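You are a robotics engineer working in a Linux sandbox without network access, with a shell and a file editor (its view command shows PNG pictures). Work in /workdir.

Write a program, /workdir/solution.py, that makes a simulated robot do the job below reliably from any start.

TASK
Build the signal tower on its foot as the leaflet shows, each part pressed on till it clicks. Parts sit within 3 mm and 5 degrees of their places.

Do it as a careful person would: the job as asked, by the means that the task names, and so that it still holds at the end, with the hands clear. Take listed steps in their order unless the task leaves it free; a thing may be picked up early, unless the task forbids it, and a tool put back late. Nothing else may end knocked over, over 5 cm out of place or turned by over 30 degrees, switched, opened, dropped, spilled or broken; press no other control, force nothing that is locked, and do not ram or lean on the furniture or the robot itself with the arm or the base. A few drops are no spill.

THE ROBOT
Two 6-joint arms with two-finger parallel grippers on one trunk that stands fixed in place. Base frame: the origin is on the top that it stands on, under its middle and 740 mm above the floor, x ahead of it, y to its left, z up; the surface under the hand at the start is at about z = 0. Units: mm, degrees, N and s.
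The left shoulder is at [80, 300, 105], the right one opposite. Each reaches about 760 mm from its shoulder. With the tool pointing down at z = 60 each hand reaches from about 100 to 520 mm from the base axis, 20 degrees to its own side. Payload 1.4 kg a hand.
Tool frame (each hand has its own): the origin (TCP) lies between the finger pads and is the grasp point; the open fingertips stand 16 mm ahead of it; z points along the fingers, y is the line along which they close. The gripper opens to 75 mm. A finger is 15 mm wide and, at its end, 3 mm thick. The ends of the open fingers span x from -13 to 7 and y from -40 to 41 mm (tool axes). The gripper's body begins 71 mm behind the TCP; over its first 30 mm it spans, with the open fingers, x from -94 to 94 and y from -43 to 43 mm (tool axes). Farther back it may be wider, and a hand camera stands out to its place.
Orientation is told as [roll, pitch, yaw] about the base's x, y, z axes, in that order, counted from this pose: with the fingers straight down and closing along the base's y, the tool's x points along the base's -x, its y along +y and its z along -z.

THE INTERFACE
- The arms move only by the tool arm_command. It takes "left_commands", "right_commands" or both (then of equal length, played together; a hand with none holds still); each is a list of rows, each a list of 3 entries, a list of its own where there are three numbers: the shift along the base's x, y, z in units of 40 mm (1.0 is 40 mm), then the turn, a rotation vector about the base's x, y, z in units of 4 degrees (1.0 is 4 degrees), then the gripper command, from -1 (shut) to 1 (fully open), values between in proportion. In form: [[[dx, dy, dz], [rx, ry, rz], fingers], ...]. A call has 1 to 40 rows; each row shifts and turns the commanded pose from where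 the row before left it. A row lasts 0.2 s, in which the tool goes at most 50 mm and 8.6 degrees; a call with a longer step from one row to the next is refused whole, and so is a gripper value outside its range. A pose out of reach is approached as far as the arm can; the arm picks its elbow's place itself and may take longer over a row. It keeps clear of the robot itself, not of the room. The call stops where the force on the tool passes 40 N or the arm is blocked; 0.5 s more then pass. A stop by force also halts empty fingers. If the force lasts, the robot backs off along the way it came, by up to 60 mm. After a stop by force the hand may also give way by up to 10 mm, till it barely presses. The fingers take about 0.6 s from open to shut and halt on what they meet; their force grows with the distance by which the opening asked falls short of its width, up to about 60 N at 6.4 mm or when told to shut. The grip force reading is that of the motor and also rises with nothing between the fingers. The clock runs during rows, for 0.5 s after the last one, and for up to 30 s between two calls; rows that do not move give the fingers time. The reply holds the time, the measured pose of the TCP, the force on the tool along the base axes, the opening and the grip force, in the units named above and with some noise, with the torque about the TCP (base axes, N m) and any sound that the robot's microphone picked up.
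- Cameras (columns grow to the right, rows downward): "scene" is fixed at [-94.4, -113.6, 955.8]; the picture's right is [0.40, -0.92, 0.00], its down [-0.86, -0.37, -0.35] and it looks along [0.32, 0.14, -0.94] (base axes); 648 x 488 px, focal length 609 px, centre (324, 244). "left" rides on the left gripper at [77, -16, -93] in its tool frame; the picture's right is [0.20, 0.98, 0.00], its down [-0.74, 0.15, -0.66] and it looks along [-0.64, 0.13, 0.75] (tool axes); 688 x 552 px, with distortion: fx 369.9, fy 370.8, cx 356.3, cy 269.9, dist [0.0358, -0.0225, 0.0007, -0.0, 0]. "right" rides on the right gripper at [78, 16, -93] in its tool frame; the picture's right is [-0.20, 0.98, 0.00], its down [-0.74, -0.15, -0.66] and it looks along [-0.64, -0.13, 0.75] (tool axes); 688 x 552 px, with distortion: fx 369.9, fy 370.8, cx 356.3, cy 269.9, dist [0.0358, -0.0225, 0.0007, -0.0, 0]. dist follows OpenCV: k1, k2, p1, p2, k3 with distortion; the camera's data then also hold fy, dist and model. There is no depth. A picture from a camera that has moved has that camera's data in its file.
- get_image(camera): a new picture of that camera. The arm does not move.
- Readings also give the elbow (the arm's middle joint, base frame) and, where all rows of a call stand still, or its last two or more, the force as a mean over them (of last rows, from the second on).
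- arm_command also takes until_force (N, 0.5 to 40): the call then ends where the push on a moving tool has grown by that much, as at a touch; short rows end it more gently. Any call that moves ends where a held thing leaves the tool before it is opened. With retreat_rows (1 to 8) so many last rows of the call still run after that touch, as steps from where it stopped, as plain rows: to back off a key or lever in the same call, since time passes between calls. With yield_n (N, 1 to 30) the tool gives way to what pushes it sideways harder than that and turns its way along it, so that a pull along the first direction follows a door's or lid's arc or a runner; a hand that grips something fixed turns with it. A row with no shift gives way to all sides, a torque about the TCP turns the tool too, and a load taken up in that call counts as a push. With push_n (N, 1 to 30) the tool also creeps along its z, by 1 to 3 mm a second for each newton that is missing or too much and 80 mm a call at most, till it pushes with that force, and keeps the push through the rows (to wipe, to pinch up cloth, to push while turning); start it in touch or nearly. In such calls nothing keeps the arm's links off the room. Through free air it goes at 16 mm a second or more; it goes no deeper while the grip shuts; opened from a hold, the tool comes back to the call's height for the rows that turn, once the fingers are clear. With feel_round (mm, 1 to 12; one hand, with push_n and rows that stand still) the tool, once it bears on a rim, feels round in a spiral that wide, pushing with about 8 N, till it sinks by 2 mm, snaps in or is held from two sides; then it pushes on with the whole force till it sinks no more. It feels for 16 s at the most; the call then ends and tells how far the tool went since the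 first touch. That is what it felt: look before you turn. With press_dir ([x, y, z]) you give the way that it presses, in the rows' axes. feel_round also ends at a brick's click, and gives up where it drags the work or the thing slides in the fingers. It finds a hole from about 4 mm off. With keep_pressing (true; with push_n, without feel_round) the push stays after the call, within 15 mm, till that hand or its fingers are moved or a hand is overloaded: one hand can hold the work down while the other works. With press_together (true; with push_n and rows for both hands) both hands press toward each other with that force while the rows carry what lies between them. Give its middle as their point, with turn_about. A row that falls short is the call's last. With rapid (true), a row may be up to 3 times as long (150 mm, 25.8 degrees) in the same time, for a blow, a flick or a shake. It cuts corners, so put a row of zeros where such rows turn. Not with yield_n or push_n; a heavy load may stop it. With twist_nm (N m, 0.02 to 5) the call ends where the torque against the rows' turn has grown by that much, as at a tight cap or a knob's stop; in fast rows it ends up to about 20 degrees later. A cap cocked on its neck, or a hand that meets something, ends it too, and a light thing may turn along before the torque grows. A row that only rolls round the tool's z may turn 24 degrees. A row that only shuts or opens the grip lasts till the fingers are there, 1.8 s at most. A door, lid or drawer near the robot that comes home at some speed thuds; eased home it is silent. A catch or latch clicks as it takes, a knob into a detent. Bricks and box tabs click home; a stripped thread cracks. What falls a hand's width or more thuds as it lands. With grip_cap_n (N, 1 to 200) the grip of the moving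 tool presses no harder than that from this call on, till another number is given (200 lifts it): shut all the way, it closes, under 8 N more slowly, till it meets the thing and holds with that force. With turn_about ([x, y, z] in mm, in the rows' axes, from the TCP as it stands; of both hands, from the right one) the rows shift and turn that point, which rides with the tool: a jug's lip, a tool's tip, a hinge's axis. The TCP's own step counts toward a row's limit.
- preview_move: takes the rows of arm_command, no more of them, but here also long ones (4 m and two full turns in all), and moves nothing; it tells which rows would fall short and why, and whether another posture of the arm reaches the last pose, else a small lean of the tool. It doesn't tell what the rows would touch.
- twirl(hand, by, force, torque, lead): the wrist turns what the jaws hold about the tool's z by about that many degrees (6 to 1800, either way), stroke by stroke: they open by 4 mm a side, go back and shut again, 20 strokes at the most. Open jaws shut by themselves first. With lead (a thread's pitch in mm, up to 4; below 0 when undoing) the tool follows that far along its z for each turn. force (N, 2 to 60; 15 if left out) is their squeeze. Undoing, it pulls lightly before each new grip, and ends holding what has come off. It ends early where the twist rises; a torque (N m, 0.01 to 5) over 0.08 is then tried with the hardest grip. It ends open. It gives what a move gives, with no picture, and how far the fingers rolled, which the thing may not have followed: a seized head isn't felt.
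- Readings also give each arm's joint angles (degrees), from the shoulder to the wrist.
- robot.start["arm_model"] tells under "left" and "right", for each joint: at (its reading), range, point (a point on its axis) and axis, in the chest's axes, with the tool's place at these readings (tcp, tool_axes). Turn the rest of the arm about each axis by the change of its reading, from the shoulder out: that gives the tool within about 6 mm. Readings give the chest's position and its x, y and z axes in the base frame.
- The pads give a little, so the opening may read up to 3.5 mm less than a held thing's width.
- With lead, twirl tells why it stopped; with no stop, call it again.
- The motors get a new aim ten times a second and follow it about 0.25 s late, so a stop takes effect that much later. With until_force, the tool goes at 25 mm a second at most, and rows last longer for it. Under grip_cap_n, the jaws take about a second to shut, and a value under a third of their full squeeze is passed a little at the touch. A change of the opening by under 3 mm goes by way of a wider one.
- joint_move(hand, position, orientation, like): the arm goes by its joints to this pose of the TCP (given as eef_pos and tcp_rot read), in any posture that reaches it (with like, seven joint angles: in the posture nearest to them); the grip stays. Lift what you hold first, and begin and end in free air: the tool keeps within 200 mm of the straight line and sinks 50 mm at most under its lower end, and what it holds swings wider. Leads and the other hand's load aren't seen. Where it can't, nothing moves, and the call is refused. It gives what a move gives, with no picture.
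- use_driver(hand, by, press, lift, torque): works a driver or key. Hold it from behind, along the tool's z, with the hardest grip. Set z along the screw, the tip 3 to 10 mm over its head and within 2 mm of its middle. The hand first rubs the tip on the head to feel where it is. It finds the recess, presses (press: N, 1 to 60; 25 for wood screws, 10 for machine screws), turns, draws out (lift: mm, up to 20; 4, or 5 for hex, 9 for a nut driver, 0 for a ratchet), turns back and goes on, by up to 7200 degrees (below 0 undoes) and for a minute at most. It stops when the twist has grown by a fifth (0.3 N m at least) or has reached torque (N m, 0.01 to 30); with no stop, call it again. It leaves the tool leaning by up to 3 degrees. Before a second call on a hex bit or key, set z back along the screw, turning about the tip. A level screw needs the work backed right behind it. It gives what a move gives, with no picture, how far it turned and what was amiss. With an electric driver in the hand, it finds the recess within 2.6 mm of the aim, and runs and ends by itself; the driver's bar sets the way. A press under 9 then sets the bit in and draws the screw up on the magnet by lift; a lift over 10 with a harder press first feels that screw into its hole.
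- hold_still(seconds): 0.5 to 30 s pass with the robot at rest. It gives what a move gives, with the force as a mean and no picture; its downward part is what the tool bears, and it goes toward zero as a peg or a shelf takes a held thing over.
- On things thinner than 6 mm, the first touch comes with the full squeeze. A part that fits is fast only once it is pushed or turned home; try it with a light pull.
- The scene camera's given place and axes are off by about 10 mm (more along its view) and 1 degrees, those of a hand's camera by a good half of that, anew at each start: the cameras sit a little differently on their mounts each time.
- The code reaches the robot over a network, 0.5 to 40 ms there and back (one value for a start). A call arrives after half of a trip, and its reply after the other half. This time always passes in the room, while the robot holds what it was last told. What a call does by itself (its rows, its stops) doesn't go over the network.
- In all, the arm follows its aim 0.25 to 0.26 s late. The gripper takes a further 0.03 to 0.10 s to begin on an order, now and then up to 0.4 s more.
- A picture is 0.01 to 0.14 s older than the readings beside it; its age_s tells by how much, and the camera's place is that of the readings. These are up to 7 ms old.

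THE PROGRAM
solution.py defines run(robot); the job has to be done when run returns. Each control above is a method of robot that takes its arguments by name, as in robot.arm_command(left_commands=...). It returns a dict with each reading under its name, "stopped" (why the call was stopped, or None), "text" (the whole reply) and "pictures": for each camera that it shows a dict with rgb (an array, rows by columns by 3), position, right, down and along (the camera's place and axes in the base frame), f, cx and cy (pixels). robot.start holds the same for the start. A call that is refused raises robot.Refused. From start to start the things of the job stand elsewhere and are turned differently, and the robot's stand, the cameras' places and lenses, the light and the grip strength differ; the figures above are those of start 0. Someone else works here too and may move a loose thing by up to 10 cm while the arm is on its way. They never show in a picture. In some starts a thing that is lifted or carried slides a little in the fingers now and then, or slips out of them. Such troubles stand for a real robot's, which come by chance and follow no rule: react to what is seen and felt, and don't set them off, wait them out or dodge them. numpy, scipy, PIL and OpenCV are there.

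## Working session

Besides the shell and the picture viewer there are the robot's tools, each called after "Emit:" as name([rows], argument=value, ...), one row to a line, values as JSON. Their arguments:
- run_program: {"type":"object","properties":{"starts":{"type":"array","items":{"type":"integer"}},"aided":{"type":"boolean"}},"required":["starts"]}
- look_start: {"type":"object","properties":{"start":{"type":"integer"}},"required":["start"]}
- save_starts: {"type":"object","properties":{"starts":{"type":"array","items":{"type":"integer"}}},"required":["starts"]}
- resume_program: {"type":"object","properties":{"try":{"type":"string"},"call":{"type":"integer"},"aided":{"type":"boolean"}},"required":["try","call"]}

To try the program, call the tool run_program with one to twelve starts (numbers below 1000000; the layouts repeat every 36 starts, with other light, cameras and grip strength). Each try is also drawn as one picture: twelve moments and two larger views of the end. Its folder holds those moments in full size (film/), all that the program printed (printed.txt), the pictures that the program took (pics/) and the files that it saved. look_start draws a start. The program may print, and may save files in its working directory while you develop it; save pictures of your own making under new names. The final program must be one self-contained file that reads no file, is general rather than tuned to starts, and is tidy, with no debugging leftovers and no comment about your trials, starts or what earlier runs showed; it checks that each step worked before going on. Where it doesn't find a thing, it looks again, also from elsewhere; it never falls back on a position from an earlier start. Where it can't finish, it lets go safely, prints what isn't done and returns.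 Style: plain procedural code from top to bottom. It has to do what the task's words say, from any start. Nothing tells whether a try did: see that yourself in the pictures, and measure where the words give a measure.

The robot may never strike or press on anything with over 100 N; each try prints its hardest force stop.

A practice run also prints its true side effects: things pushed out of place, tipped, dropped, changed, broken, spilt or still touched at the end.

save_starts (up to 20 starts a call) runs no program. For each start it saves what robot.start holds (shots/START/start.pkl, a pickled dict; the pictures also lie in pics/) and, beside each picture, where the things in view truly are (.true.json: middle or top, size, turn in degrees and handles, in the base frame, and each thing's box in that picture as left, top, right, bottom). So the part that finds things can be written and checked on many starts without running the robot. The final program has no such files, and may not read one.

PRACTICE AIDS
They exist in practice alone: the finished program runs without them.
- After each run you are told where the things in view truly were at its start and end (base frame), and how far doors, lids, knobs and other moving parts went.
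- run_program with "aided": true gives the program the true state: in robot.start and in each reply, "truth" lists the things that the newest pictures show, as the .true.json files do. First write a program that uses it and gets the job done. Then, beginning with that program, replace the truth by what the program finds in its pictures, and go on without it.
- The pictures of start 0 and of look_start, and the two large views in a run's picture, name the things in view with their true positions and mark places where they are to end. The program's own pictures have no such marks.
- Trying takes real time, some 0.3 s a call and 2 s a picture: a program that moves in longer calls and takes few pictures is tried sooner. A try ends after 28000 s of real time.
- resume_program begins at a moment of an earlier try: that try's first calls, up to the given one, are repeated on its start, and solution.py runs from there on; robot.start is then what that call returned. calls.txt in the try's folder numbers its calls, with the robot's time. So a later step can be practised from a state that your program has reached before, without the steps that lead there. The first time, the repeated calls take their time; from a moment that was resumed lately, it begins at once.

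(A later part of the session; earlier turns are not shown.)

```bash
cd /workdir; cat src/c_fit.py src/d_find.py
```

```text
# ---------------------------------------------------------------- fitting shapes to pictures

def view_of(picture):
    """A picture with its camera, ready for measuring."""
    u, _, vt = np.linalg.svd(np.array([picture['right'], picture['down'], picture['along']], float))
    image = cv2.GaussianBlur(np.log(picture['rgb'].astype(np.float32) + 25), (0, 0), 0.8)
    return dict(image=image, mask=np.zeros(image.shape[:2], np.float32),
                p=np.array(picture['position'], float), R=u @ vt,
                f=np.array([picture['f'], picture.get('fy', picture['f'])]),
                c=np.array([picture['cx'], picture['cy']]) - 0.5,
                dist=np.array(picture.get('dist', np.zeros(5)), float))


def project(view, P):
    Q = (P - view['p']) @ view['R'].T
    x, y = Q[..., 0] / np.maximum(Q[..., 2], 5), Q[..., 1] / np.maximum(Q[..., 2], 5)
    k1, k2, p1, p2, k3 = view['dist']
    r2 = np.minimum(x * x + y * y, 2)
    k = 1 + r2 * (k1 + r2 * (k2 + r2 * k3))
    bent = [x * k + 2 * p1 * x * y + p2 * (r2 + 2 * x * x), y * k + p1 * (r2 + 2 * y * y) + 2 * p2 * x * y]
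    return np.stack(bent, -1) * view['f'] + view['c']


def sample(image, uv, outside=None):
    """The image's values at any array of pixel positions."""
    flat = uv.reshape(-1, 2).astype(np.float32)
    grid = np.vstack([flat, np.zeros((-len(flat) % 1024, 2), np.float32)]).reshape(-1, 1024, 2)
    border = cv2.BORDER_REPLICATE if outside is None else cv2.BORDER_CONSTANT
    out = cv2.remap(image, grid, None, cv2.INTER_LINEAR, borderMode=border, borderValue=outside or 0)
    return out.reshape(-1, *image.shape[2:])[:len(flat)].reshape(*uv.shape[:-1], *image.shape[2:])


def in_sight(view, uv):
    return sample(view['mask'], uv, outside=1) < 0.01


def masked(view, P):
    """The view with the hull of these points blanked out."""
    mask = view['mask'].copy()
    cv2.fillConvexPoly(mask, cv2.convexHull(project(view, P).astype(np.int32)), 1)
    return dict(view, mask=mask)


def circle(r, z, step=2.0, x=0, y=0):
    """Points (x, y, z) and tangents along a level circle."""
    t = np.linspace(0, 2 * np.pi, max(int(2 * np.pi * r / step), 8), endpoint=False)
    return np.c_[x + r * np.cos(t), y + r * np.sin(t), 0 * t + z, -np.sin(t), np.cos(t), 0 * t]


def line(a, b, step=2.0):
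    d = np.subtract(b, a)
    count = max(int(norm(d) / step), 1)
    return np.c_[a + np.outer((np.arange(count) + 0.5) / count, d), np.tile(unit(d), (count, 1))]


def polygon(corners, step):
    return np.vstack([line(corners[i - 1], corners[i], step) for i in range(len(corners))])


def tower_shape(count):
    """The visible top of a tower of so many parts, with its origin on the next seat."""
    names = (['foot'] + ORDER[:count])[-4:]
    shape = dict(solids=[], rings=[])
    z = -sum(kind_of(name)['rise'] for name in names)
    for name in names:
        kind, shown = kind_of(name), None if name == names[-1] else 1
        shape['solids'] += [(r, low + z, high + z) for r, low, high in kind['solids'][:shown]]
        shape['rings'] += [(r, height + z) for r, height in kind['rings'][:shown]]
        if name == 'foot':
            corners = np.array([(1, 1), (-1, 1), (-1, -1), (1, -1)])
            screws = [circle(4.45, z + 6.2, 1.5, *(32.5 * corner)) for corner in corners]
            plate = polygon(np.c_[39.7 * corners, np.full(4, z + 5.8)], 4)
            label = polygon(np.c_[corners * [4.6, 20.4] - [28.3, 0], np.full(4, z + 6)], 3)
            shape['marks'] = np.vstack(screws + [plate, label])
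        z += kind['rise']
    return shape


def outline(shape, eye, step):
    """Points and tangents of the edges of a shape that show from eye (in the shape's own frame)."""
    lines = [circle(r, z, step) for r, z in shape['rings']] + [shape.get('marks', np.zeros((0, 6)))]
    for r, low, high in shape['solids']:
        half = np.arccos(r / max(norm(eye[:2]), r))
        for t in np.arctan2(eye[1], eye[0]) + np.array([-half, half]):
            x, y = r * np.cos(t), r * np.sin(t)
            lines.append(line((x, y, low + 0.5), (x, y, high - 0.5), step))
    E = np.vstack(lines)
    P, ray = E[:, :3], eye - E[:, :3] + 1e-6
    a, b = norm(ray[:, :2]) ** 2, (ray[:, :2] * P[:, :2]).sum(1)
    shown = np.ones(len(E), bool)
    for r, low, high in shape['solids']:
        root = np.sqrt(np.maximum(b * b - a * (norm(P[:, :2]) ** 2 - (r - 0.3) ** 2), 0))
        ends = (np.array([[low + 0.1], [high - 0.3]]) - P[:, 2]) / ray[:, 2]
        enter = np.maximum(np.maximum((-b - root) / a, ends.min(0)), 1e-3)
        shown &= np.minimum((root - b) / a, ends.max(0)) < enter + 1e-3
    return E[shown]


def edge_pixels(view, E):
    """Where these edge points are in the picture, and the normals of the edges there."""
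    uv = project(view, E[:, :3])
    along = unit(project(view, E[:, :3] + 0.2 * E[:, 3:]) - uv)
    return uv, along[:, ::-1] * [1, -1]


def placed(view, shape, p, R, step=2.0):
    """The edge points of a shape at a pose that are in sight: in space, in pixels, and their normals."""
    E = outline(shape, (view['p'] - p) @ R, step)
    E = np.c_[E[:, :3] @ R.T + p, E[:, 3:] @ R.T]
    uv, normal = edge_pixels(view, E)
    keep = in_sight(view, uv)
    return E[keep, :3], uv[keep], normal[keep]


def nearest_edges(view, uv, normal, reach):
    """For each pixel, how far along its normal the best edge lies, and how strong that is."""
    offsets = np.arange(-reach - 1.5, reach + 1.6, 0.5)
    across = uv[:, None] + normal[:, None] * offsets[:, None]
    along = normal[:, None, ::-1] * [1, -1]
    profile = sum(sample(view['image'], across + s * along) for s in (-1.5, 0, 1.5)) / 3
    slope, offsets = norm(profile[:, 2:] - profile[:, :-2]), offsets[2:-2]
    before, here, after = slope[:, :-2], slope[:, 1:-1], slope[:, 2:]
    worth = np.sqrt(here) * ((here >= after) & (here > before)) * np.exp(-0.5 * (offsets / (0.6 * reach + 0.5)) ** 2)
    best = np.arange(len(uv)), worth.argmax(1)
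    curve = np.minimum(before[best] - 2 * here[best] + after[best], -1e-6)
    offset = offsets[best[1]] + 0.25 * np.clip((before[best] - after[best]) / curve, -1, 1)
    return offset, here[best] * (worth[best] > 0)


def refine(view, shape, p, R, spread=(30, 30, 30, 5, 5, 10), reaches=(6, 4, 3, 2, 2, 1.5, 1.5), step=2.0):
    """Draws a shape onto the picture's edges; spread tells how far each number of the pose may be off."""
    p0, R0, stiffness = p, R, 1 / np.array(spread, float) ** 2
    for reach in reaches:
        P, uv, normal = placed(view, shape, p, R, step)
        if len(P) < 20:
            return dict(p=p, R=R, share=0, count=0)
        offset, strength = nearest_edges(view, uv, normal, reach)
        moves = np.array([0 * P + e for e in np.eye(3)] + [np.cross(e, P - p) * np.pi / 180 for e in R.T])
        J = ((project(view, P + 0.1 * moves) - uv) * normal).sum(2).T * 10
        back, x = np.r_[p0 - p, turn_of(R.T @ R0)], np.zeros(6)
        for _ in range(6):
            weight = 0.5 * np.clip(strength / 0.08, 0, 1) ** 2 / (1 + ((offset - J @ x) / (0.3 * reach)) ** 2) ** 2
            x = np.linalg.solve(J.T @ (J * weight[:, None]) + np.diag(stiffness),
                                J.T @ (weight * offset) + stiffness * back)
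        p, R = p + x[:3], R @ turn(x[3:])
    agree = (np.abs(offset - J @ x) < 0.9) & (strength > 0.025)
    return dict(p=p, R=R, share=agree.mean(), count=agree.sum())


def edge_scores(view, image, uv, normal, reach):
    """From -1 to 1: how well the picture's edges run across these normals."""
    along = normal[..., ::-1] * [1, -1]
    good, bad = (norm(sample(image, uv + reach * d) - sample(image, uv - reach * d)) for d in (normal, along))
    return (good - bad) / (good + bad + 0.06) * in_sight(view, uv)


def locate(view, shape, p, R, span, depth, tilt=5):
    """The best fit of a shape within span sideways and depth along its axis of a guessed pose."""
    P, _, normal = placed(view, shape, p, R, 3.0)
    if len(P) < 15:
        return dict(p=p, R=R, share=0, count=0)
    pitch = max(2, span / 60)
    steps = np.arange(-span, span + 0.1, pitch)
    shifts = np.array([(x, y, z) for z in np.linspace(-depth, depth, 1 + 2 * int(np.ceil(depth / 9)))
                       for x in steps for y in steps if x * x + y * y <= span * span]) @ R.T
    pixels = pitch * view['f'][0] / norm(p - view['p'])
    image = cv2.GaussianBlur(view['image'], (0, 0), max(0.35 * pixels, 0.3))
    scores = edge_scores(view, image, project(view, P + shifts[:, None]), normal, max(pixels / 2, 1)).mean(1)
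    starts = []
    while len(starts) < 6 and scores.max() > -1:
        starts.append((p + shifts[scores.argmax()], R))
        scores[norm(p + shifts - starts[-1][0]) < 2.2 * pitch] = -1
    best = dict(share=0, count=-1)
    for _ in range(5):
        fit = max((refine(view, shape, *start, (30, 30, 3 * depth + 1, tilt, tilt, 10)) for start in starts),
                  key=lambda fit: fit['share'] * fit['count'])
        if fit['share'] * fit['count'] < 1.02 * best['share'] * best['count']:
            break
        best = fit
        if best['share'] > 0.8 or not depth:
            break
        away = unit(best['p'] - view['p'])
        starts = [(best['p'] + far * away, best['R']) for far in (-8, -4, 4, 8)]
        starts += [(best['p'], best['R'] @ turn(angle * axis)) for axis in np.eye(3) for angle in (-3, 3)]
    return best


def locate_upright(view, shape, p, span):
    """Fits a thing that stands upright, seen by a hand that may be turned some degrees from its reading."""
    fits = []
    for guess in np.vstack([np.zeros(3), 4 * np.eye(3), -4 * np.eye(3)]):
        fits.append(locate(view, shape, p, turn(guess), span, min(span / 2, 18), 3))
        if fits[-1]['share'] > 0.6:
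            break
    return max(fits, key=lambda fit: fit['share'] * fit['count'])


# ---------------------------------------------------------------- finding the things

USUAL_EDGES = dict(base=0.65, lamp=0.48, lens=0.6, buzzer=0.45, cap=0.72)   # of a part in full view
HUES = dict(red=(2, -1, -1), yellow=(1.3, 0.7, -2), green=(-1.6, 1.9, -0.3))


def ring_maps(view, xs, ys):
    """For each kind, how well its main edges fit at each place of a grid on the table."""
    step = xs[1] - xs[0]
    dx, dy = np.meshgrid(*[np.arange(-16, 17) * step] * 2, indexing='ij')
    angle, maps = 2 * np.arctan2(dy, dx), {}

    def ring(r, z):
        if (r, z) not in maps:
            uv = project(view, np.stack(np.meshgrid(xs, ys, z, indexing='ij'), -1)[:, :, 0])
            gx, gy = np.gradient(cv2.GaussianBlur(sample(view['image'], uv), (0, 0), 0.6), axis=(0, 1))
            scale = in_sight(view, uv) / ((gx * gx + gy * gy).sum(2) + 0.03 ** 2)
            kernel = np.exp(-0.5 * ((np.hypot(dx, dy) - r) / 1.5) ** 2)
            fields = (gx * gx - gy * gy).sum(2) * scale, (2 * gx * gy).sum(2) * scale
            maps[r, z] = sum(cv2.filter2D(field, -1, kernel * wave(angle) / kernel.sum())
                             for field, wave in zip(fields, (np.cos, np.sin)))
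        return maps[r, z]

    return {kind: (ring(25, 0) + ring(25, KINDS[kind]['solids'][0][2]) + ring(20, top)) / 3
            for kind, top in (('base', 27), ('lamp', 15), ('lens', 35), ('cap', 15))}


def above(value, limit, width):
    """A soft test of value > limit, from 0 to 1."""
    return np.clip(0.5 + (value - limit) / (2 * width), 0, 1)


def judge(view, kind, p):
    """How well the colours suit each part of this kind standing at p: name -> 0 to 1."""
    eye, top, height = view['p'] - p, KINDS[kind]['solids'][0][2], KINDS[kind]['height']

    def colours(*rings, near_side=False):
        P = np.vstack([circle(r, z)[:, :3] for r, z in rings])
        if near_side:
            P = P[unit(P[:, :2]) @ unit(eye[:2]) > 0.2]
        uv = project(view, P + p)
        return sample(view['image'], uv)[in_sight(view, uv)]

    table = colours((35, 0), (41, 0), near_side=True)
    skin = np.vstack([colours((22.5, top), (18, top + 4)), colours((25, top / 3), (25, top / 1.5), near_side=True)])
    middle, band = colours((3, height - 1)), colours((10, height - 1))
    if min(len(table), len(skin), len(middle), len(band)) < 5:
        return {}
    table, skin, middle, band = (c - np.median(table, 0) for c in (table, skin, middle, band))
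    light, middle_light, band_light = (np.median(c.mean(1)) for c in (skin, middle, band))
    if kind == 'base':
        return {'black base': above(-light, 0.3, 0.1) * above(0.25, np.ptp(np.median(skin, 0)), 0.08)
                * above(band_light - light, 0.2, 0.1)}
    if kind in ('buzzer', 'cap'):
        red, _, blue = np.median(band, 0)
        grey = above(0.16, np.ptp(np.median(band, 0)), 0.05) * above(0.14, np.median(np.abs(table)), 0.05)
        white = above(band_light + 2 * (red - blue), 0.11, 0.05)
        if kind == 'cap':
            return {'white cap': grey * white}
        return {'grey buzzer': grey * (1 - white) * above(0.03, light, 0.04) * above(band_light, -0.25, 0.08)}
    tint = np.median(skin[np.argsort(np.ptp(skin, axis=1))[-len(skin) // 3:]], 0)
    vivid = np.ptp(tint)
    filled = above(np.ptp(np.median(middle, 0)) / (vivid + 0.05), 0.45, 0.15) * above(middle_light - light, -0.1, 0.1)
    hue = max(HUES, key=lambda colour: unit(np.array(HUES[colour])) @ tint)
    if kind == 'lamp':
        return {hue + ' lamp': filled * above(np.ptp(np.median(skin, 0)), 0.2, 0.08)}
    hollow = (1 - filled) * above(-middle_light, 0.2, 0.1)
    glare = 0.8 * above(light, 0, 0.1) * above(0.2, vivid, 0.05)        # hides the colour of a lens
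    return {colour + ' lens': hollow * max(glare, (colour == hue) * above(vivid, 0.12, 0.08)) for colour in HUES}


def find_parts(view, low, high):
    """The upright parts that a view shows between two corners of the table: name -> (score, place)."""
    xs, ys = np.arange(low[0], high[0], 2.0), np.arange(low[1], high[1], 2.0)
    grid = np.stack(np.meshgrid(xs, ys, 0, indexing='ij'), -1)[:, :, 0]
    maps = ring_maps(view, xs, ys)
    maps['buzzer'] = maps['base']
    peaks, readings, found = np.max(list(maps.values()), 0), [], {}
    for _ in range(16):
        if peaks.max() < 0.3:
            break
        distance = norm(grid - grid.reshape(-1, 3)[peaks.argmax()])
        peaks[distance < 48] = 0
        for kind, scores in maps.items():
            p = grid[distance < 30][scores[distance < 30].argmax()]
            p = refine(view, KINDS[kind], p, np.eye(3), (10, 10, 1, 0.3, 0.3, 1), (2, 1.5, 1.5), 3.0)['p']
            uv, normal = edge_pixels(view, outline(KINDS[kind], view['p'] - p, 2.0) + np.r_[p, 0, 0, 0])
            reach = max(1, 0.7 * view['f'][0] / norm(p - view['p']))
            edges = edge_scores(view, view['image'], uv, normal, reach).mean() / USUAL_EDGES[kind]
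            readings += [(suits * edges, name, p * [1, 1, 0]) for name, suits in judge(view, kind, p).items()]
    for score, name, p in sorted(readings, key=lambda reading: -reading[0]):
        if score > 0.55 and name not in found and all(norm(p - other) > 48 for _, other in found.values()):
            found[name] = score, p
    return found


def board_corners(board):
    """The corners of a leaflet's face; board is the middle of its front edge (x, y) and its yaw."""
    depth, half, height = BOARD
    face = np.array([(0, -half, 0), (0, half, 0), (depth, half, height), (depth, -half, height)])
    return face @ turn(board[2] * UP).T + [board[0], board[1], 0]


def find_board(view, y_low, y_high):
    """The best fit of a standing leaflet, by its edges and its warm paper: (score, board)."""
    shifts = np.array([(x, y, 0) for x in range(310, 560, 4) for y in range(y_low, y_high, 8)])
    best = (0, None)
    for yaw in range(-9, 10, 2):
        corners = board_corners((0, 0, yaw))
        E = polygon(corners, 24)
        inward = np.cross(unit(np.cross(corners[1] - corners[0], corners[3] - corners[0])), E[:, 3:])
        inner, outer = (project(view, E[:, :3] + s * inward + shifts[:, None]) for s in (6, -6))
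        step = sample(view['image'], inner) - sample(view['image'], outer)
        votes = np.clip((step[..., 0] - step[..., 2]) / 0.08, -1, 1) + np.clip(step.mean(2) / 0.15, -0.3, 0.5)
        scores = (votes * in_sight(view, inner) * in_sight(view, outer)).mean(1)
        if scores.max() > best[0]:
            best = scores.max(), (*shifts[scores.argmax(), :2], yaw)
    return best


def without_robot(view, hands):
    """The view with the robot's fixed parts and these arms blanked out."""
    for x, y in [(0, 0)] + [arm_base(hand) for hand in HANDS]:
        view = masked(view, np.vstack([circle(36, z, 8, x, y)[:, :3] for z in (0, 90)]))
    for hand in hands:
        centres, radii = body(hand, joint_angles(hand)[None], S['reply'][hand + '_finger_gap'])
        for p, r in zip(centres[0], radii):
            depth = (p - view['p']) @ view['R'][2]
            if depth > 2 * r:
                cv2.circle(view['mask'], tuple(project(view, p).astype(int).tolist()), int(0.6 * r * view['f'][0] / depth), 1, -1)
    return view
```

```bash
cd /workdir; cat src/e_move.py src/f_look.py
```

```text
# ---------------------------------------------------------------- moving

def reading(hand):
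    """The TCP and the tool's axes as the motors tell them."""
    R = Rotation.from_euler('xyz', S['reply'][hand + '_tcp_rot'], degrees=True).as_matrix() @ DOWN
    return np.array(S['reply'][hand + '_eef_pos']), R


def pose(hand):
    """The TCP and the tool's axes, set right by what the hand's camera saw last."""
    (p, R), (sag, bend) = reading(hand), S['error'][hand]
    return p + sag * UP, R @ bend


def send(hand, shifts, turns):
    """Plays rows of shifts and turns, and counts the joints that click home or let go."""
    fingers = 2 * S['grip'][hand] / OPEN - 1
    rows = [[(shift / 40).tolist(), (spin / 4).tolist(), fingers] for shift, spin in zip(shifts, turns)]
    for first in range(0, len(rows), 40):
        S['reply'] = S['robot'].arm_command(**{hand + '_commands': rows[first:first + 40]})
        heard = ' '.join(re.findall(r'heard:(.*)', S['reply']['text']))
        S['clicks'] += heard.count('snap') - heard.count('pop')
        if S['held'] and S['held']['hand'] == hand and S['reply'][hand + '_finger_gap'] < 40:
            lost, S['held'] = S['held']['name'], None
            raise RuntimeError(f'the {lost} slipped out of the fingers')
        if S['reply']['stopped']:
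            raise RuntimeError(S['reply']['stopped'])


def nudge(hand, shift, spin=(0, 0, 0), pace=15):
    """Moves the commanded pose in a straight line, by at most pace a row."""
    count = 1 + int(max(norm(shift) / pace, norm(spin) / 4))
    send(hand, [np.divide(shift, count)] * count, [np.divide(spin, count)] * count)


def reach(hand, p, R, within=1.5, pace=15):
    """Goes straight to a pose, and makes up for what the soft joints fall short or overshoot."""
    p_now, R_now = pose(hand)
    nudge(hand, p - p_now, turn_of(R @ R_now.T), pace)
    for _ in range(6):
        miss = p - pose(hand)[0]
        if norm(miss[:2]) < within and abs(miss[2]) < max(within, 1.2):
            break
        nudge(hand, 0.7 * miss, pace=1.5)


def fingers(hand, gap):
    S['grip'][hand] = gap
    send(hand, np.zeros((3, 3)), np.zeros((3, 3)))


def go_to_angles(hand, goal, lean):
    held = S['held'] if S['held'] and S['held']['hand'] == hand else None
    load = None
    if held:
        P = np.vstack([circle(15, z, 15)[:, :3] for z in (10, kind_of(held['name'])['height'] - 10)])
        load = np.c_[P @ held['R'].T + held['p'], np.full(len(P), 10)]
    path = route(hand, goal, lean, load)
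    if path is None:
        raise RuntimeError(f'the {hand} arm has no clear way')
    _, _, p, R = forward(hand, path)
    effort = np.maximum(norm(np.diff(p, axis=0)) / 28, norm(turn_of(R[1:] @ R[:-1].transpose(0, 2, 1))) / 6)
    progress = np.r_[0, np.cumsum(effort + 1e-6)]
    times = np.linspace(0, progress[-1], 2 + int(progress[-1]))
    _, _, p, R = forward(hand, np.transpose([np.interp(times, progress, column) for column in path.T]))
    p[0], R[0] = pose(hand)
    send(hand, np.diff(p, axis=0), turn_of(R[1:] @ R[:-1].transpose(0, 2, 1)))


def park(hand):
    if norm((joint_angles(hand) - S['park'][hand]) * REACH_OF_JOINTS) > 30:
        go_to_angles(hand, S['park'][hand], 20)


def travel(hand, p, yaw, lean):
    """Takes the fingertips to a point above the low things, with the other arm out of the way."""
    park(other_hand(hand))
    R = attitude(yaw, lean)
    angles, slack = inverse(hand, (p - R @ PAD)[None], R[None])
    if slack[0] < 0:
        raise RuntimeError(f'the {hand} hand does not reach {p.round()}')
    go_to_angles(hand, angles[0], lean)


# ---------------------------------------------------------------- looking

# Corners of a finger (x, y beyond its pad, z), and its edges that the hand's camera shows:
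# (corner, corner, 1 on the camera's side or -1 on the other, number of points).
FINGER = np.array([[4.9, 17.3, -36.1], [4.5, 7.3, -11], [4.2, 2.6, 16.8], [3.3, 0.1, 16.9], [-7.8, 0.6, 18],
                   [-20.7, 0.7, 4], [-43.5, 2.2, -21.2], [-6.6, -0.1, 16.3], [-19, -0.1, 2], [-36.7, 1.1, -17.7]])
FINGER_EDGES = [(0, 1, 1, 14), (1, 2, 1, 12), (2, 3, 1, 3), (3, 7, 1, 4), (7, 8, 1, 10), (8, 9, 1, 10),
                (0, 1, -1, 14), (1, 2, -1, 12), (2, 3, -1, 3), (3, 4, -1, 5), (4, 5, -1, 10), (5, 6, -1, 8)]


def calibrate(hand, picture):
    """Finds where the hand's camera truly sits in the tool frame, from the outline of the open fingers."""
    view, (p, R) = view_of(picture), reading(hand)
    view.update(p=(view['p'] - p) @ R, R=view['R'] @ R)
    E = []
    for a, b, side, count in FINGER_EDGES:
        side *= HANDS[hand]
        edge = line(FINGER[a], FINGER[b], norm(FINGER[b] - FINGER[a]) / (count + 0.1))
        edge[:, 1] += S['reply'][hand + '_finger_gap'] / 2
        E.append(edge * [1, side, 1, -side, -1, -side])
    E = np.vstack(E)

    def moved(x):
        return dict(view, p=view['p'] + x[:3], R=view['R'] @ turn(x[3:]).T)

    uv, normal = edge_pixels(view, E)
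    shifts = np.array([(u, v) for u in range(-45, 46, 2) for v in range(-45, 46, 2)])
    outer, inner = (sample(view['image'].mean(2), uv + shifts[:, None] + s * normal) for s in (3, -3))
    shift = shifts[np.clip(outer - inner, -0.3, 0.3).mean(1).argmax()]
    x = np.r_[-shift @ view['R'][:2] * norm(view['p']) / view['f'][0], 0, 0, 0]
    stiffness = 1 / np.array([3.5, 3.5, 3.5, 0.5, 0.5, 0.5]) ** 2
    for span in (10, 8, 6, 4, 3, 2, 2, 1.5):
        uv, normal = edge_pixels(moved(x), E)
        offset, strength = nearest_edges(view, uv, normal, span)
        J = np.transpose([((project(moved(x + 0.01 * d), E[:, :3]) - uv) * normal).sum(1) * 100 for d in np.eye(6)])
        weight = np.clip(strength / 0.15, 0, 1) ** 2 / (1 + (offset / (0.4 * span)) ** 2)
        x += np.linalg.solve(J.T @ (J * weight[:, None]) + np.diag(stiffness), J.T @ (weight * offset) - stiffness * x)
    S['mount'][hand] = moved(x)['p'], moved(x)['R']


def on_hand(view, hand):
    """The view with its camera where the hand now is."""
    (p, R), (place, axes) = pose(hand), S['mount'][hand]
    return dict(view, p=p + R @ place, R=axes @ R.T)


def look(hand):
    return on_hand(view_of(S['robot'].get_image(camera=hand)['pictures'][hand]), hand)


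def level(hand, fit, height):
    """Sets the hand's pose right by a fitted thing that stands upright at a known height; gives its place."""
    (p, R), (sag, bend) = pose(hand), S['error'][hand]
    righting = between(fit['R'][:, 2], UP)
    place = p + righting @ (fit['p'] - p)
    S['error'][hand] = sag + height - place[2], bend @ R.T @ righting @ R
    return place * [1, 1, 0]


def note(found):
    """Takes sightings of parts on the table into the map."""
    done = ORDER[:S['built']] + ([S['held']['name']] if S['held'] else [])
    for name, (score, p) in found.items():
        news = name not in S['parts'] and all(norm(q - p) > 35 for q in S['parts'].values())
        if name not in done and norm(p - S['foot']['right']) > 55 and (score > 0.85 or news):
            S['parts'] = {other: q for other, q in S['parts'].items() if norm(q - p) > 35}
            S['parts'][name] = p
            S['right limit'] = min(S['right limit'], p[1] - 150)


def table_only(view, hands):
    """The view without the robot, the leaflets and the tower."""
    view = without_robot(view, hands)
    for board in S['boards']:
        view = masked(view, board_corners(board))
    x, y, _ = S['foot'][hands[0]]
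    return masked(view, np.vstack([circle(RADIUS, z, 8, x, y)[:, :3] for z in (0, tower_height(S['built']))]))


def scene_view():
    view = view_of(S['robot'].get_image(camera='scene')['pictures']['scene'])
    return dict(view, p=view['p'] + S['scene shift'])


def scan_scene():
    """Adds to the map what the scene camera shows, except where a hand has seen better."""
    found = find_parts(table_only(scene_view(), list(HANDS)), *TABLE)
    note({name: (score, p) for name, (score, p) in found.items()
          if not any(name == wrong and norm(p - q) < 30 for wrong, q in S['not there'])})


def scan_below(hand, view):
    p = pose(hand)[0][:2]
    note(find_parts(table_only(view, [hand]), p - 230, p + 230))


def see_part(hand, name, span):
    """Measures a part on the table with the hand's camera; gives its place, or None."""
    view, kind = look(hand), name.split()[-1]
    fit = locate_upright(view, KINDS[kind], S['parts'][name], span)
    if fit['share'] > 0.45 and (span < 12 or judge(view, kind, fit['p']).get(name, 0) > 0.5):
        S['parts'][name] = level(hand, fit, 0)
        return S['parts'][name]
    S['not there'].append((name, S['parts'].pop(name)))
    scan_below(hand, view)
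    return None


def see_held(hand, view, span=4):
    """Measures how the part sits in the fingers; gives the view without it."""
    held, (p, R) = S['held'], pose(hand)
    fit = locate(view, kind_of(held['name']), p + R @ held['p'], R @ held['R'], span, span / 2)
    if fit['share'] < 0.45 and span < 16:
        return see_held(hand, view, 16)
    if fit['share'] < 0.35:
        raise RuntimeError(f"the {held['name']} does not show between the fingers")
    held.update(p=(fit['p'] - p) @ R, R=R.T @ fit['R'])
    return without_part(view, held['name'], fit)


def without_part(view, name, fit):
    r, low, high = kind_of(name)['solids'][0]
    return masked(view, np.vstack([circle(r + 1, z)[:, :3] for z in (low - 1, high)]) @ fit['R'].T + fit['p'])


def see_tower(hand, view, count, span):
    """Measures the top of a tower of so many parts, and sets the hand's pose right by it."""
    seat = S['foot'][hand] + seat_height(count) * UP
    fit = locate_upright(view, tower_shape(count), seat, span)
    if fit['share'] < 0.45 and span < 50:
        return see_tower(hand, view, count, 2.5 * span)
    if fit['share'] < 0.35:
        raise RuntimeError('the top of the tower does not show')
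    S['foot'][hand] = level(hand, fit, seat[2])
    return S['foot'][hand] + seat[2] * UP
```

```bash
cd /workdir; cat src/g_job.py; cat dev/wrap.py dev/build.py dev/lib.py
```

```text
# ---------------------------------------------------------------- planning

def others(*names):
    return [p for name, p in S['parts'].items() if name not in names]


def table_stances(hand, name, place, count, parts, leans=TABLE_LEANS):
    return stances(hand, place, (kind_of(name)['grasp'], HOVER), leans, count, parts)


def tower_stances(hand, count, leans=TOWER_LEANS):
    kind = kind_of(ORDER[count])
    heights = (seat_height(count) + kind['grasp'], tower_height(count) + kind['grasp'] + 25)
    return stances(hand, S['foot'][hand], heights, leans, count - 1 if count else 0, others(*ORDER[:count + 1]))


def direct_plan(name, place):
    """The best (comfort, hand, heading, lean) to take a part from a place onto the tower in its turn."""
    count, plans = ORDER.index(name), []
    for hand in HANDS:
        drops = tower_stances(hand, count)
        if drops:
            grasps = table_stances(hand, name, place, count, others(*ORDER[:count + 1]), list(drops))
            plans += [(comfort + drops[lean][0], hand, yaw, lean) for lean, (comfort, yaw) in grasps.items()]
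    return max(plans, default=None)


def free_spots(name):
    """Free places on the table in front of the robot, the roomiest and handiest first."""
    foot, spots = S['foot']['right'], []
    for p in (np.array([x, y, 0.0]) for x in range(100, 421, 20) for y in range(-300, 241, 20)):
        room = min([norm(p - q) for q in others(name)] + [norm(p - foot) - 45]
                   + [norm(p[:2] - q) - 70 for q in [(0, 0)] + [arm_base(hand) for hand in HANDS]]
                   + [to_board(p, board) + 20 for board in S['boards']])
        if room > 80:
            spots.append((min(room, 110) - norm(p - foot) / 10, p))
    return [p for _, p in sorted(spots, key=lambda spot: -spot[0])]


def interim_spot(hand, name, leans):
    """A place (with heading and lean) where this hand can put a part down for it to go onto the tower later."""
    for p in free_spots(name)[:120]:
        drops = table_stances(hand, name, p, S['built'], others(name), leans)
        if drops and direct_plan(name, p):
            lean = max(drops, key=lambda lean: drops[lean][0])
            return p, drops[lean][1], lean
    return None


def relay_plan(name):
    """The best (comfort, hand, heading, lean) to move a part to a handier place."""
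    grasps = [(comfort, hand, yaw, lean) for hand in HANDS for lean, (comfort, yaw)
              in table_stances(hand, name, S['parts'][name], S['built'], others(name)).items()]
    return next((plan for plan in sorted(grasps, reverse=True) if interim_spot(plan[1], name, [plan[3]])), None)


# ---------------------------------------------------------------- the steps of the job

def search(names):
    """Looks from more and more places till these parts are all on the map."""
    scan_scene()
    spots = [np.array([x, y, 0.0]) for x in (200, 340, 40) for y in (-160, 160, -330, 330, 0, -460, 460)]
    for spot in spots:
        if all(name in S['parts'] for name in names):
            return
        hand = 'left' if spot[1] > 0 else 'right'
        views = stances(hand, spot, (125,), (0, 10), S['built'], None)
        if views:
            lean = max(views, key=lambda lean: views[lean][0])
            fingers(hand, OPEN)
            travel(hand, spot + 125 * UP, views[lean][1], lean)
            scan_scene()
            scan_below(hand, look(hand))


def survey():
    """Finds the leaflets, the foot and the parts, and ties the scene camera to the hands."""
    view = without_robot(scene_view(), HANDS)
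    score, board = find_board(view, -320, 240)
    if score < 0.3:
        raise RuntimeError('the leaflet does not show')
    score, next_board = find_board(view, 520, 900)
    S['boards'] = [np.array(board), np.array(next_board if score > 0.4 else (board[0] - 50, 580, 0))]
    foot = locate(masked(view, board_corners(board)), tower_shape(0), np.array([250, 0, 26.0]), np.eye(3), 220, 0, 0.5)
    if foot['share'] < 0.45:
        raise RuntimeError('the foot does not show')
    place = foot['p'] * [1, 1, 0]
    S['foot'] = dict.fromkeys(HANDS, place)
    scan_scene()
    for hand in HANDS:
        park(hand)
    scan_scene()
    hand = 'left' if place[1] > 0 else 'right'
    travel(hand, place + 90 * UP, bearing(hand, place), 15)
    see_tower(hand, look(hand), 0, 70)
    S['scene shift'] = S['scene shift'] + S['foot'][hand] - place
    S['boards'] = [board + S['foot'][hand] - place for board in S['boards']]
    S['parts'] = {name: p + S['foot'][hand] - place for name, p in S['parts'].items()}
    S['foot'] = dict.fromkeys(HANDS, S['foot'][hand])
    search(ORDER)


def pick(hand, name, yaw, lean):
    """Takes a part from the table."""
    kind, R, expected = kind_of(name), attitude(yaw, lean), S['parts'][name]
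    S['grip'][hand] = OPEN
    travel(hand, expected + HOVER * UP, yaw, lean)
    for span, height in ((36, kind['height'] + 8), (10, kind['grasp']), (8, None)):
        place = see_part(hand, name, span)
        if place is None:
            raise RuntimeError(f'the {name} is not where it was')
        if height is not None:
            p = pose(hand)[0]
            goal = place + height * UP - R @ PAD
            if norm((goal - p)[:2]) > 5:
                reach(hand, np.r_[goal[:2], p[2]], R, 4)
            reach(hand, goal, R)
    p, R_now = pose(hand)
    if norm((place + kind['grasp'] * UP - R @ PAD - p)) > 1.8:
        reach(hand, place + kind['grasp'] * UP - R @ PAD, R)
        p, R_now = pose(hand)
    fingers(hand, 0)
    if not 44 < S['reply'][hand + '_finger_gap'] < 53:
        raise RuntimeError(f'the fingers did not close on the {name}')
    S['held'] = dict(hand=hand, name=name, lean=lean, p=(S['parts'].pop(name) - p) @ R_now, R=R_now.T)
    nudge(hand, HOVER * UP)
    see_held(hand, look(hand))


def bring_held(hand, target, within):
    """Moves the held part, upright, to stand at target."""
    held, (_, R) = S['held'], pose(hand)
    R = between(R @ held['R'][:, 2], UP) @ R
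    reach(hand, target - R @ held['p'], R, within, 8)


def let_go(hand):
    S['held'] = None
    fingers(hand, 64)


def put_down(hand, place, yaw):
    """Sets the held part down on a free place of the table."""
    name = S['held']['name']
    travel(hand, place + (HOVER + kind_of(name)['grasp']) * UP, yaw, S['held']['lean'])
    see_held(hand, look(hand))
    bring_held(hand, place + 12 * UP, 2)
    bring_held(hand, place + 1 * UP, 2)
    let_go(hand)
    S['parts'][name] = place
    nudge(hand, HOVER * UP)
    see_part(hand, name, 16)


def mount(hand, yaw):
    """Lines the held part up with the tower and lets it go onto the spigot."""
    count, name = S['built'], S['held']['name']
    top, spigot = tower_height(count) - seat_height(count), 5 if count else 10
    travel(hand, S['foot'][hand] + (tower_height(count) + kind_of(name)['grasp'] + 25) * UP, yaw, S['held']['lean'])
    seat = see_tower(hand, see_held(hand, look(hand)), count, 30)
    for height in [top + 8] + [spigot + 6] * (top > spigot) + [spigot + 1.5] * 6:
        bring_held(hand, seat + height * UP, 0.6 if height < spigot + 2 else 2)
        seat = see_tower(hand, see_held(hand, look(hand)), count, 6)
        p, R = pose(hand)
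        off, axis = p + R @ S['held']['p'] - seat, R @ S['held']['R'][:, 2]
        if height < spigot + 2 and norm(off[:2]) < 0.7 and norm(axis[:2]) < 0.025:
            break
    nudge(hand, (4 - off[2]) * UP, pace=2)
    let_go(hand)
    S['built'] += 1


def press(hand):
    """Presses on the tower's top with the fingertips till a joint clicks."""
    count, (p, R) = S['built'], pose(hand)
    top = tower_height(count) * UP
    reach(hand, S['foot'][hand] + top + 10 * UP - R @ TIP, R, 3, 8)
    fingers(hand, 33 if ORDER[count - 1].endswith('lens') else 0)
    see_tower(hand, look(hand), count, 6)
    R = pose(hand)[1]
    reach(hand, S['foot'][hand] + top + 2.5 * UP - R @ TIP, R, 1, 4)
    clicks, force = S['clicks'], S['reply'][hand + '_force'][2]
    for _ in range(12):
        nudge(hand, -1.2 * UP)
        if S['clicks'] != clicks or S['reply'][hand + '_force'][2] - force > 18:
            break
    nudge(hand, 28 * UP, pace=6)


def next_step():
    """Does the next thing that the job needs."""
    held = S['held']
    if held:
        hand, name, lean = held['hand'], held['name'], held['lean']
        drops = tower_stances(hand, S['built'], [lean]) if name == ORDER[S['built']] else None
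        if drops:
            mount(hand, drops[lean][1])
            press(hand)
        else:
            place, yaw, _ = interim_spot(hand, name, [lean])
            put_down(hand, place, yaw)
        return
    name = ORDER[S['built']]
    if name not in S['parts']:
        search([name])
    S['slack'] = 7
    for later in ORDER[S['built']:]:
        if later in S['parts'] and not direct_plan(later, S['parts'][later]):
            plan = relay_plan(later)
            if plan:
                name = later
                break
    else:
        plan = direct_plan(name, S['parts'][name])
    if plan is None:
        raise RuntimeError(f'no hand can get at the {name}')
    pick(plan[1], name, *plan[2:])
    S['slack'] = 2


def begin(robot):
    S.update({'robot': robot, 'reply': robot.start, 'model': robot.start['arm_model'], 'mount': {}, 'park': {},
              'error': dict.fromkeys(HANDS, (0, np.eye(3))), 'grip': dict.fromkeys(HANDS, OPEN),
              'parts': {}, 'not there': [], 'scene shift': np.zeros(3), 'right limit': -395,
              'built': 0, 'clicks': 0, 'held': None, 'slack': 7})
    for hand, yaw in (('left', 20), ('right', 0)):
        R = attitude(yaw, 20)
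        p = np.r_[arm_base(hand), 190] + turn(yaw * UP)[:, 0] * 210
        S['park'][hand] = inverse(hand, p[None], R[None])[0][0]


def run(robot):
    begin(robot)
    for hand in HANDS:
        calibrate(hand, robot.start['pictures'][hand])
    survey()
    failures = 0
    while S['built'] < len(ORDER) and failures < 3:
        try:
            next_step()
        except RuntimeError as trouble:
            print(trouble)
            failures += 1
    for hand in HANDS:
        park(hand)


# ======================= development wrapper
import pickle, time, traceback
_D = dict(calls=0, pics=0, looks=[], cps={})
_f = lambda a, n=1: str(np.round(np.asarray(a, float), n).tolist()).replace(', ', ',')
def _log(*a):
    with open('log.txt', 'a') as o: print(f"[{_D['calls']}]", *a, file=o)
def _snap(): return pickle.dumps({k: v for k, v in S.items() if k not in ('robot', 'reply')})
class _Spy:
    def __init__(s, r): s.r = r; s.start = r.start; s.Refused = r.Refused
    def __getattr__(s, n):
        def call(**k):
            out = getattr(s.r, n)(**k); _D['calls'] += 1
            if n == 'get_image':
                _D['pics'] += 1
                _D['looks'].append(dict(call=_D['calls'], cam=k['camera'], S=_snap(), pic={a: b for a, b in out['pictures'][k['camera']].items() if a != 'rgb'},
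                    jpg=cv2.imencode('.png', out['pictures'][k['camera']]['rgb'])[1], truth=out.get('truth'), reply={a: b for a, b in S['reply'].items() if a not in ('pictures', 'truth', 'arm_model')}))
                with open('looks.pkl', 'ab') as o: pickle.dump(_D['looks'].pop(), o)
                t = [(x['name'][:9], x['centre'][:2], x['foot_top_z'][0], x['tilt']) for x in out.get('truth') or [] if 'foot' in S and 'tilt' in x and norm(np.array(x['centre'][:2]) - S['foot']['right'][:2]) < 45]
                _log('   pic', k['camera'], *sorted(t, key=lambda x: x[2])[-2:])
            elif n == 'arm_command':
                h = 'left' if 'left_commands' in k else 'right'
                extra = [l[:200] for l in out['text'].split('\n') if not l.startswith(('left_', 'right_', 'chest', 'time_s')) and 'joints allow' not in l]
                _log('   mv', h[0], len(k[h + '_commands']), _f(40 * np.sum([r[0] for r in k[h + '_commands']], 0)), '>', _f(out[h + '_eef_pos']), _f(out[h + '_tcp_rot']), 'F', _f(out[h + '_force']), 'g', out[h + '_finger_gap'], *extra)
                if extra and not extra == ['heard: snap']: print(f"[{_D['calls']}]", *extra)
            return out
        return call
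def _trace(name, after=None, before=None):
    if name not in globals(): return
    fn = globals()[name]
    def w(*a, **k):
        if before: before(*a, **k)
        out = fn(*a, **k)
        if after: after(out, *a, **k)
        return out
    globals()[name] = w
def _cp():
    _D['cps'][_D['calls']] = _snap(); pickle.dump(_D['cps'], open('cps.pkl', 'wb'))
def _rel(h):
    if not S['held']: return ''
    p, R = pose(h)
    return 'off ' + _f(p + R @ S['held']['p'] - S['foot'][h] - seat_height(S['built']) * UP) + ' tilt ' + _f(np.degrees((R @ S['held']['R'][:, 2])[:2]))
_err = lambda h: f"sag {S['error'][h][0]:.1f} bend {_f(turn_of(S['error'][h][1]))}"
_trace('locate', lambda o, v, sh, p, R, *a: _log('  locate', a, 'share %.2f' % o['share'], o['count'], 'd', _f(o['p'] - p), 'tilt', _f(np.degrees((o['R'][:, 2] - R[:, 2])[:2]))))
_trace('see_part', lambda o, h, n, s: _log('  see_part', n, None if o is None else _f(o), _err(h)))
_trace('see_held', lambda o, h, *a: _log('  held', _f(S['held']['p']), _f(np.degrees(S['held']['R'][:2, 2]))))
_trace('see_tower', lambda o, h, *a: _log('  tower', _f(S['foot'][h]), _err(h), _rel(h)))
_trace('note', lambda o, f: _log('  note', *[f'{n}:{s:.2f}{_f(p[:2], 0)}' for n, (s, p) in f.items()]))
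for _n in ('survey', 'search', 'pick', 'mount', 'press', 'put_down', 'park', 'travel', 'repair', 'reseat', 'recover', 'fasten', 'lay_up', 'stand_up'):
    _trace(_n, before=lambda *a, _n=_n: (_log(_n.upper(), *[_f(x) if isinstance(x, (np.ndarray, float)) else x for x in a]), _cp()))
_trace('next_step', before=lambda: (_cp(), _log('STEP built', S['built'], 'clicks', S['clicks'])))
_run = run
_print = print
def print(*a, **k):
    _print(*a, **k)
    if 'file' not in k: _log('PRINT', *a)
def run(robot):
    t = time.time()
    try:
        if RESUME:
            S.update(pickle.loads(RESUME)); _D['calls'] = RESUME_CALL
            S['robot'] = _Spy(robot); S['reply'] = robot.start
            if 'left_eef_pos' not in robot.start: S['reply'] = robot.hold_still(seconds=0.5)
            exec(RESUME_CODE, globals())
        else:
            _run(_Spy(robot))
    finally:
        _print('END built', S.get('built'), 'clicks', S.get('clicks'), 'calls', _D['calls'], 'pics', _D['pics'], 'real %.0f' % (time.time() - t), 'cpu %.0f' % time.process_time())
"""build.py [final] | build.py resume TRY CALL CODEFILE"""
import sys,glob,pickle
src=''.join(open(f).read() for f in sorted(glob.glob('/workdir/src/[a-z]_*.py')))
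if sys.argv[1:]!=['final']:
    if sys.argv[1:2]==['resume']:
        c=int(sys.argv[3]);st=pickle.load(open(sys.argv[2]+'/cps.pkl','rb'))[c]
        src+=f"\nRESUME={st!r}\nRESUME_CALL={c}\nRESUME_CODE={open(sys.argv[4]).read()!r}\n"
    else: src+="\nRESUME=None\n"
    src+=open('/workdir/dev/wrap.py').read()
compile(src,'s','exec');open('/workdir/solution.py','w').write(src)
import glob,pickle,json,numpy as np,cv2,sys,time
src=''.join(open(f).read() for f in sorted(glob.glob('/workdir/src/[a-z]_*.py')))
exec(compile(src,'sol','exec'),globals())
STARTS=sorted(int(f.split('/')[-2]) for f in glob.glob('/workdir/shots/*/start.pkl'))
def load(s):
    st=pickle.load(open(f'/workdir/shots/{s}/start.pkl','rb'));S.clear();S['reply']=st;S['model']=st['arm_model'];S['error']=dict.fromkeys(HANDS,(0,np.eye(3)));return st
def truth(s,cam='scene'):
    return json.load(open(f'/workdir/shots/{s}/pics/000_{cam}.true.json'))['things']
def short(n):
    return {'black terminal base':'black base','white top cap':'white cap'}.get(n,n.replace(' unit',''))
def mont(ims,out='/workdir/dev/v.png',cols=4,sc=0.7):
    ims=[cv2.resize(i,None,fx=sc,fy=sc,interpolation=cv2.INTER_AREA if sc<1 else cv2.INTER_CUBIC) for i in ims]
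    H=max(i.shape[0] for i in ims);W=max(i.shape[1] for i in ims)
    rows=(len(ims)+cols-1)//cols
    o=np.zeros((rows*H,cols*W,3),np.uint8)
    for k,i in enumerate(ims): o[k//cols*H:k//cols*H+i.shape[0],k%cols*W:k%cols*W+i.shape[1]]=i
    cv2.imwrite(out,o[:,:,::-1])
def looks(run):
    out={}
    with open(glob.glob(f'/workdir/runs/{run}*/looks.pkl')[0],'rb') as f:
        while 1:
            try: l=pickle.load(f)
            except EOFError: return out
            out[l['call']]=l
def restore(l):
    S.clear();S.update(pickle.loads(l['S']));S['reply']=l['reply'];pic=dict(l['pic'],rgb=cv2.imdecode(l['jpg'],1))
    v=view_of(pic);v['rgb']=pic['rgb']
    return dict(v,p=v['p']+S['scene shift']) if l['cam']=='scene' else on_hand(v,l['cam'])
def draw(v,items,sc=2.5,half=120,txt=''):
    """items: (view,shape,fit)"""
    D=[]
    for w,sh,f in items:
        P,uv,n=placed(w,sh,f['p'],f['R']);off,g=nearest_edges(w,uv,n,1.5);D.append((uv,(np.abs(off)<.9)&(g>.025)))
    U=np.vstack([d[0] for d in D]);c=((U.min(0)+U.max(0))/2).round()
    M=np.array([[-sc,0,sc*(c[0]+half)],[0,-sc,sc*(c[1]+half)]],float)
    im=cv2.warpAffine((255*(v['rgb']/255.)**0.7).astype(np.uint8),M,(int(2*half*sc),int(2*half*sc)),flags=cv2.INTER_CUBIC)
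    for uv,ok in D:
        for u,o in zip(uv@M[:,:2].T+M[:,2],ok): cv2.circle(im,(int(u[0]*8),int(u[1]*8)),8,(0,255,255) if o else (255,0,255),-1,cv2.LINE_AA,3)
    cv2.putText(im,txt,(5,20),0,.6,(255,255,0),2)
    return im
def raw(l,sc=1):
    im=cv2.imdecode(l['jpg'],1);im=np.ascontiguousarray(im if l['cam']=='scene' else im[::-1,::-1]);cv2.putText(im,str(l['call']),(5,25),0,0.8,(255,255,0),2);return im
```

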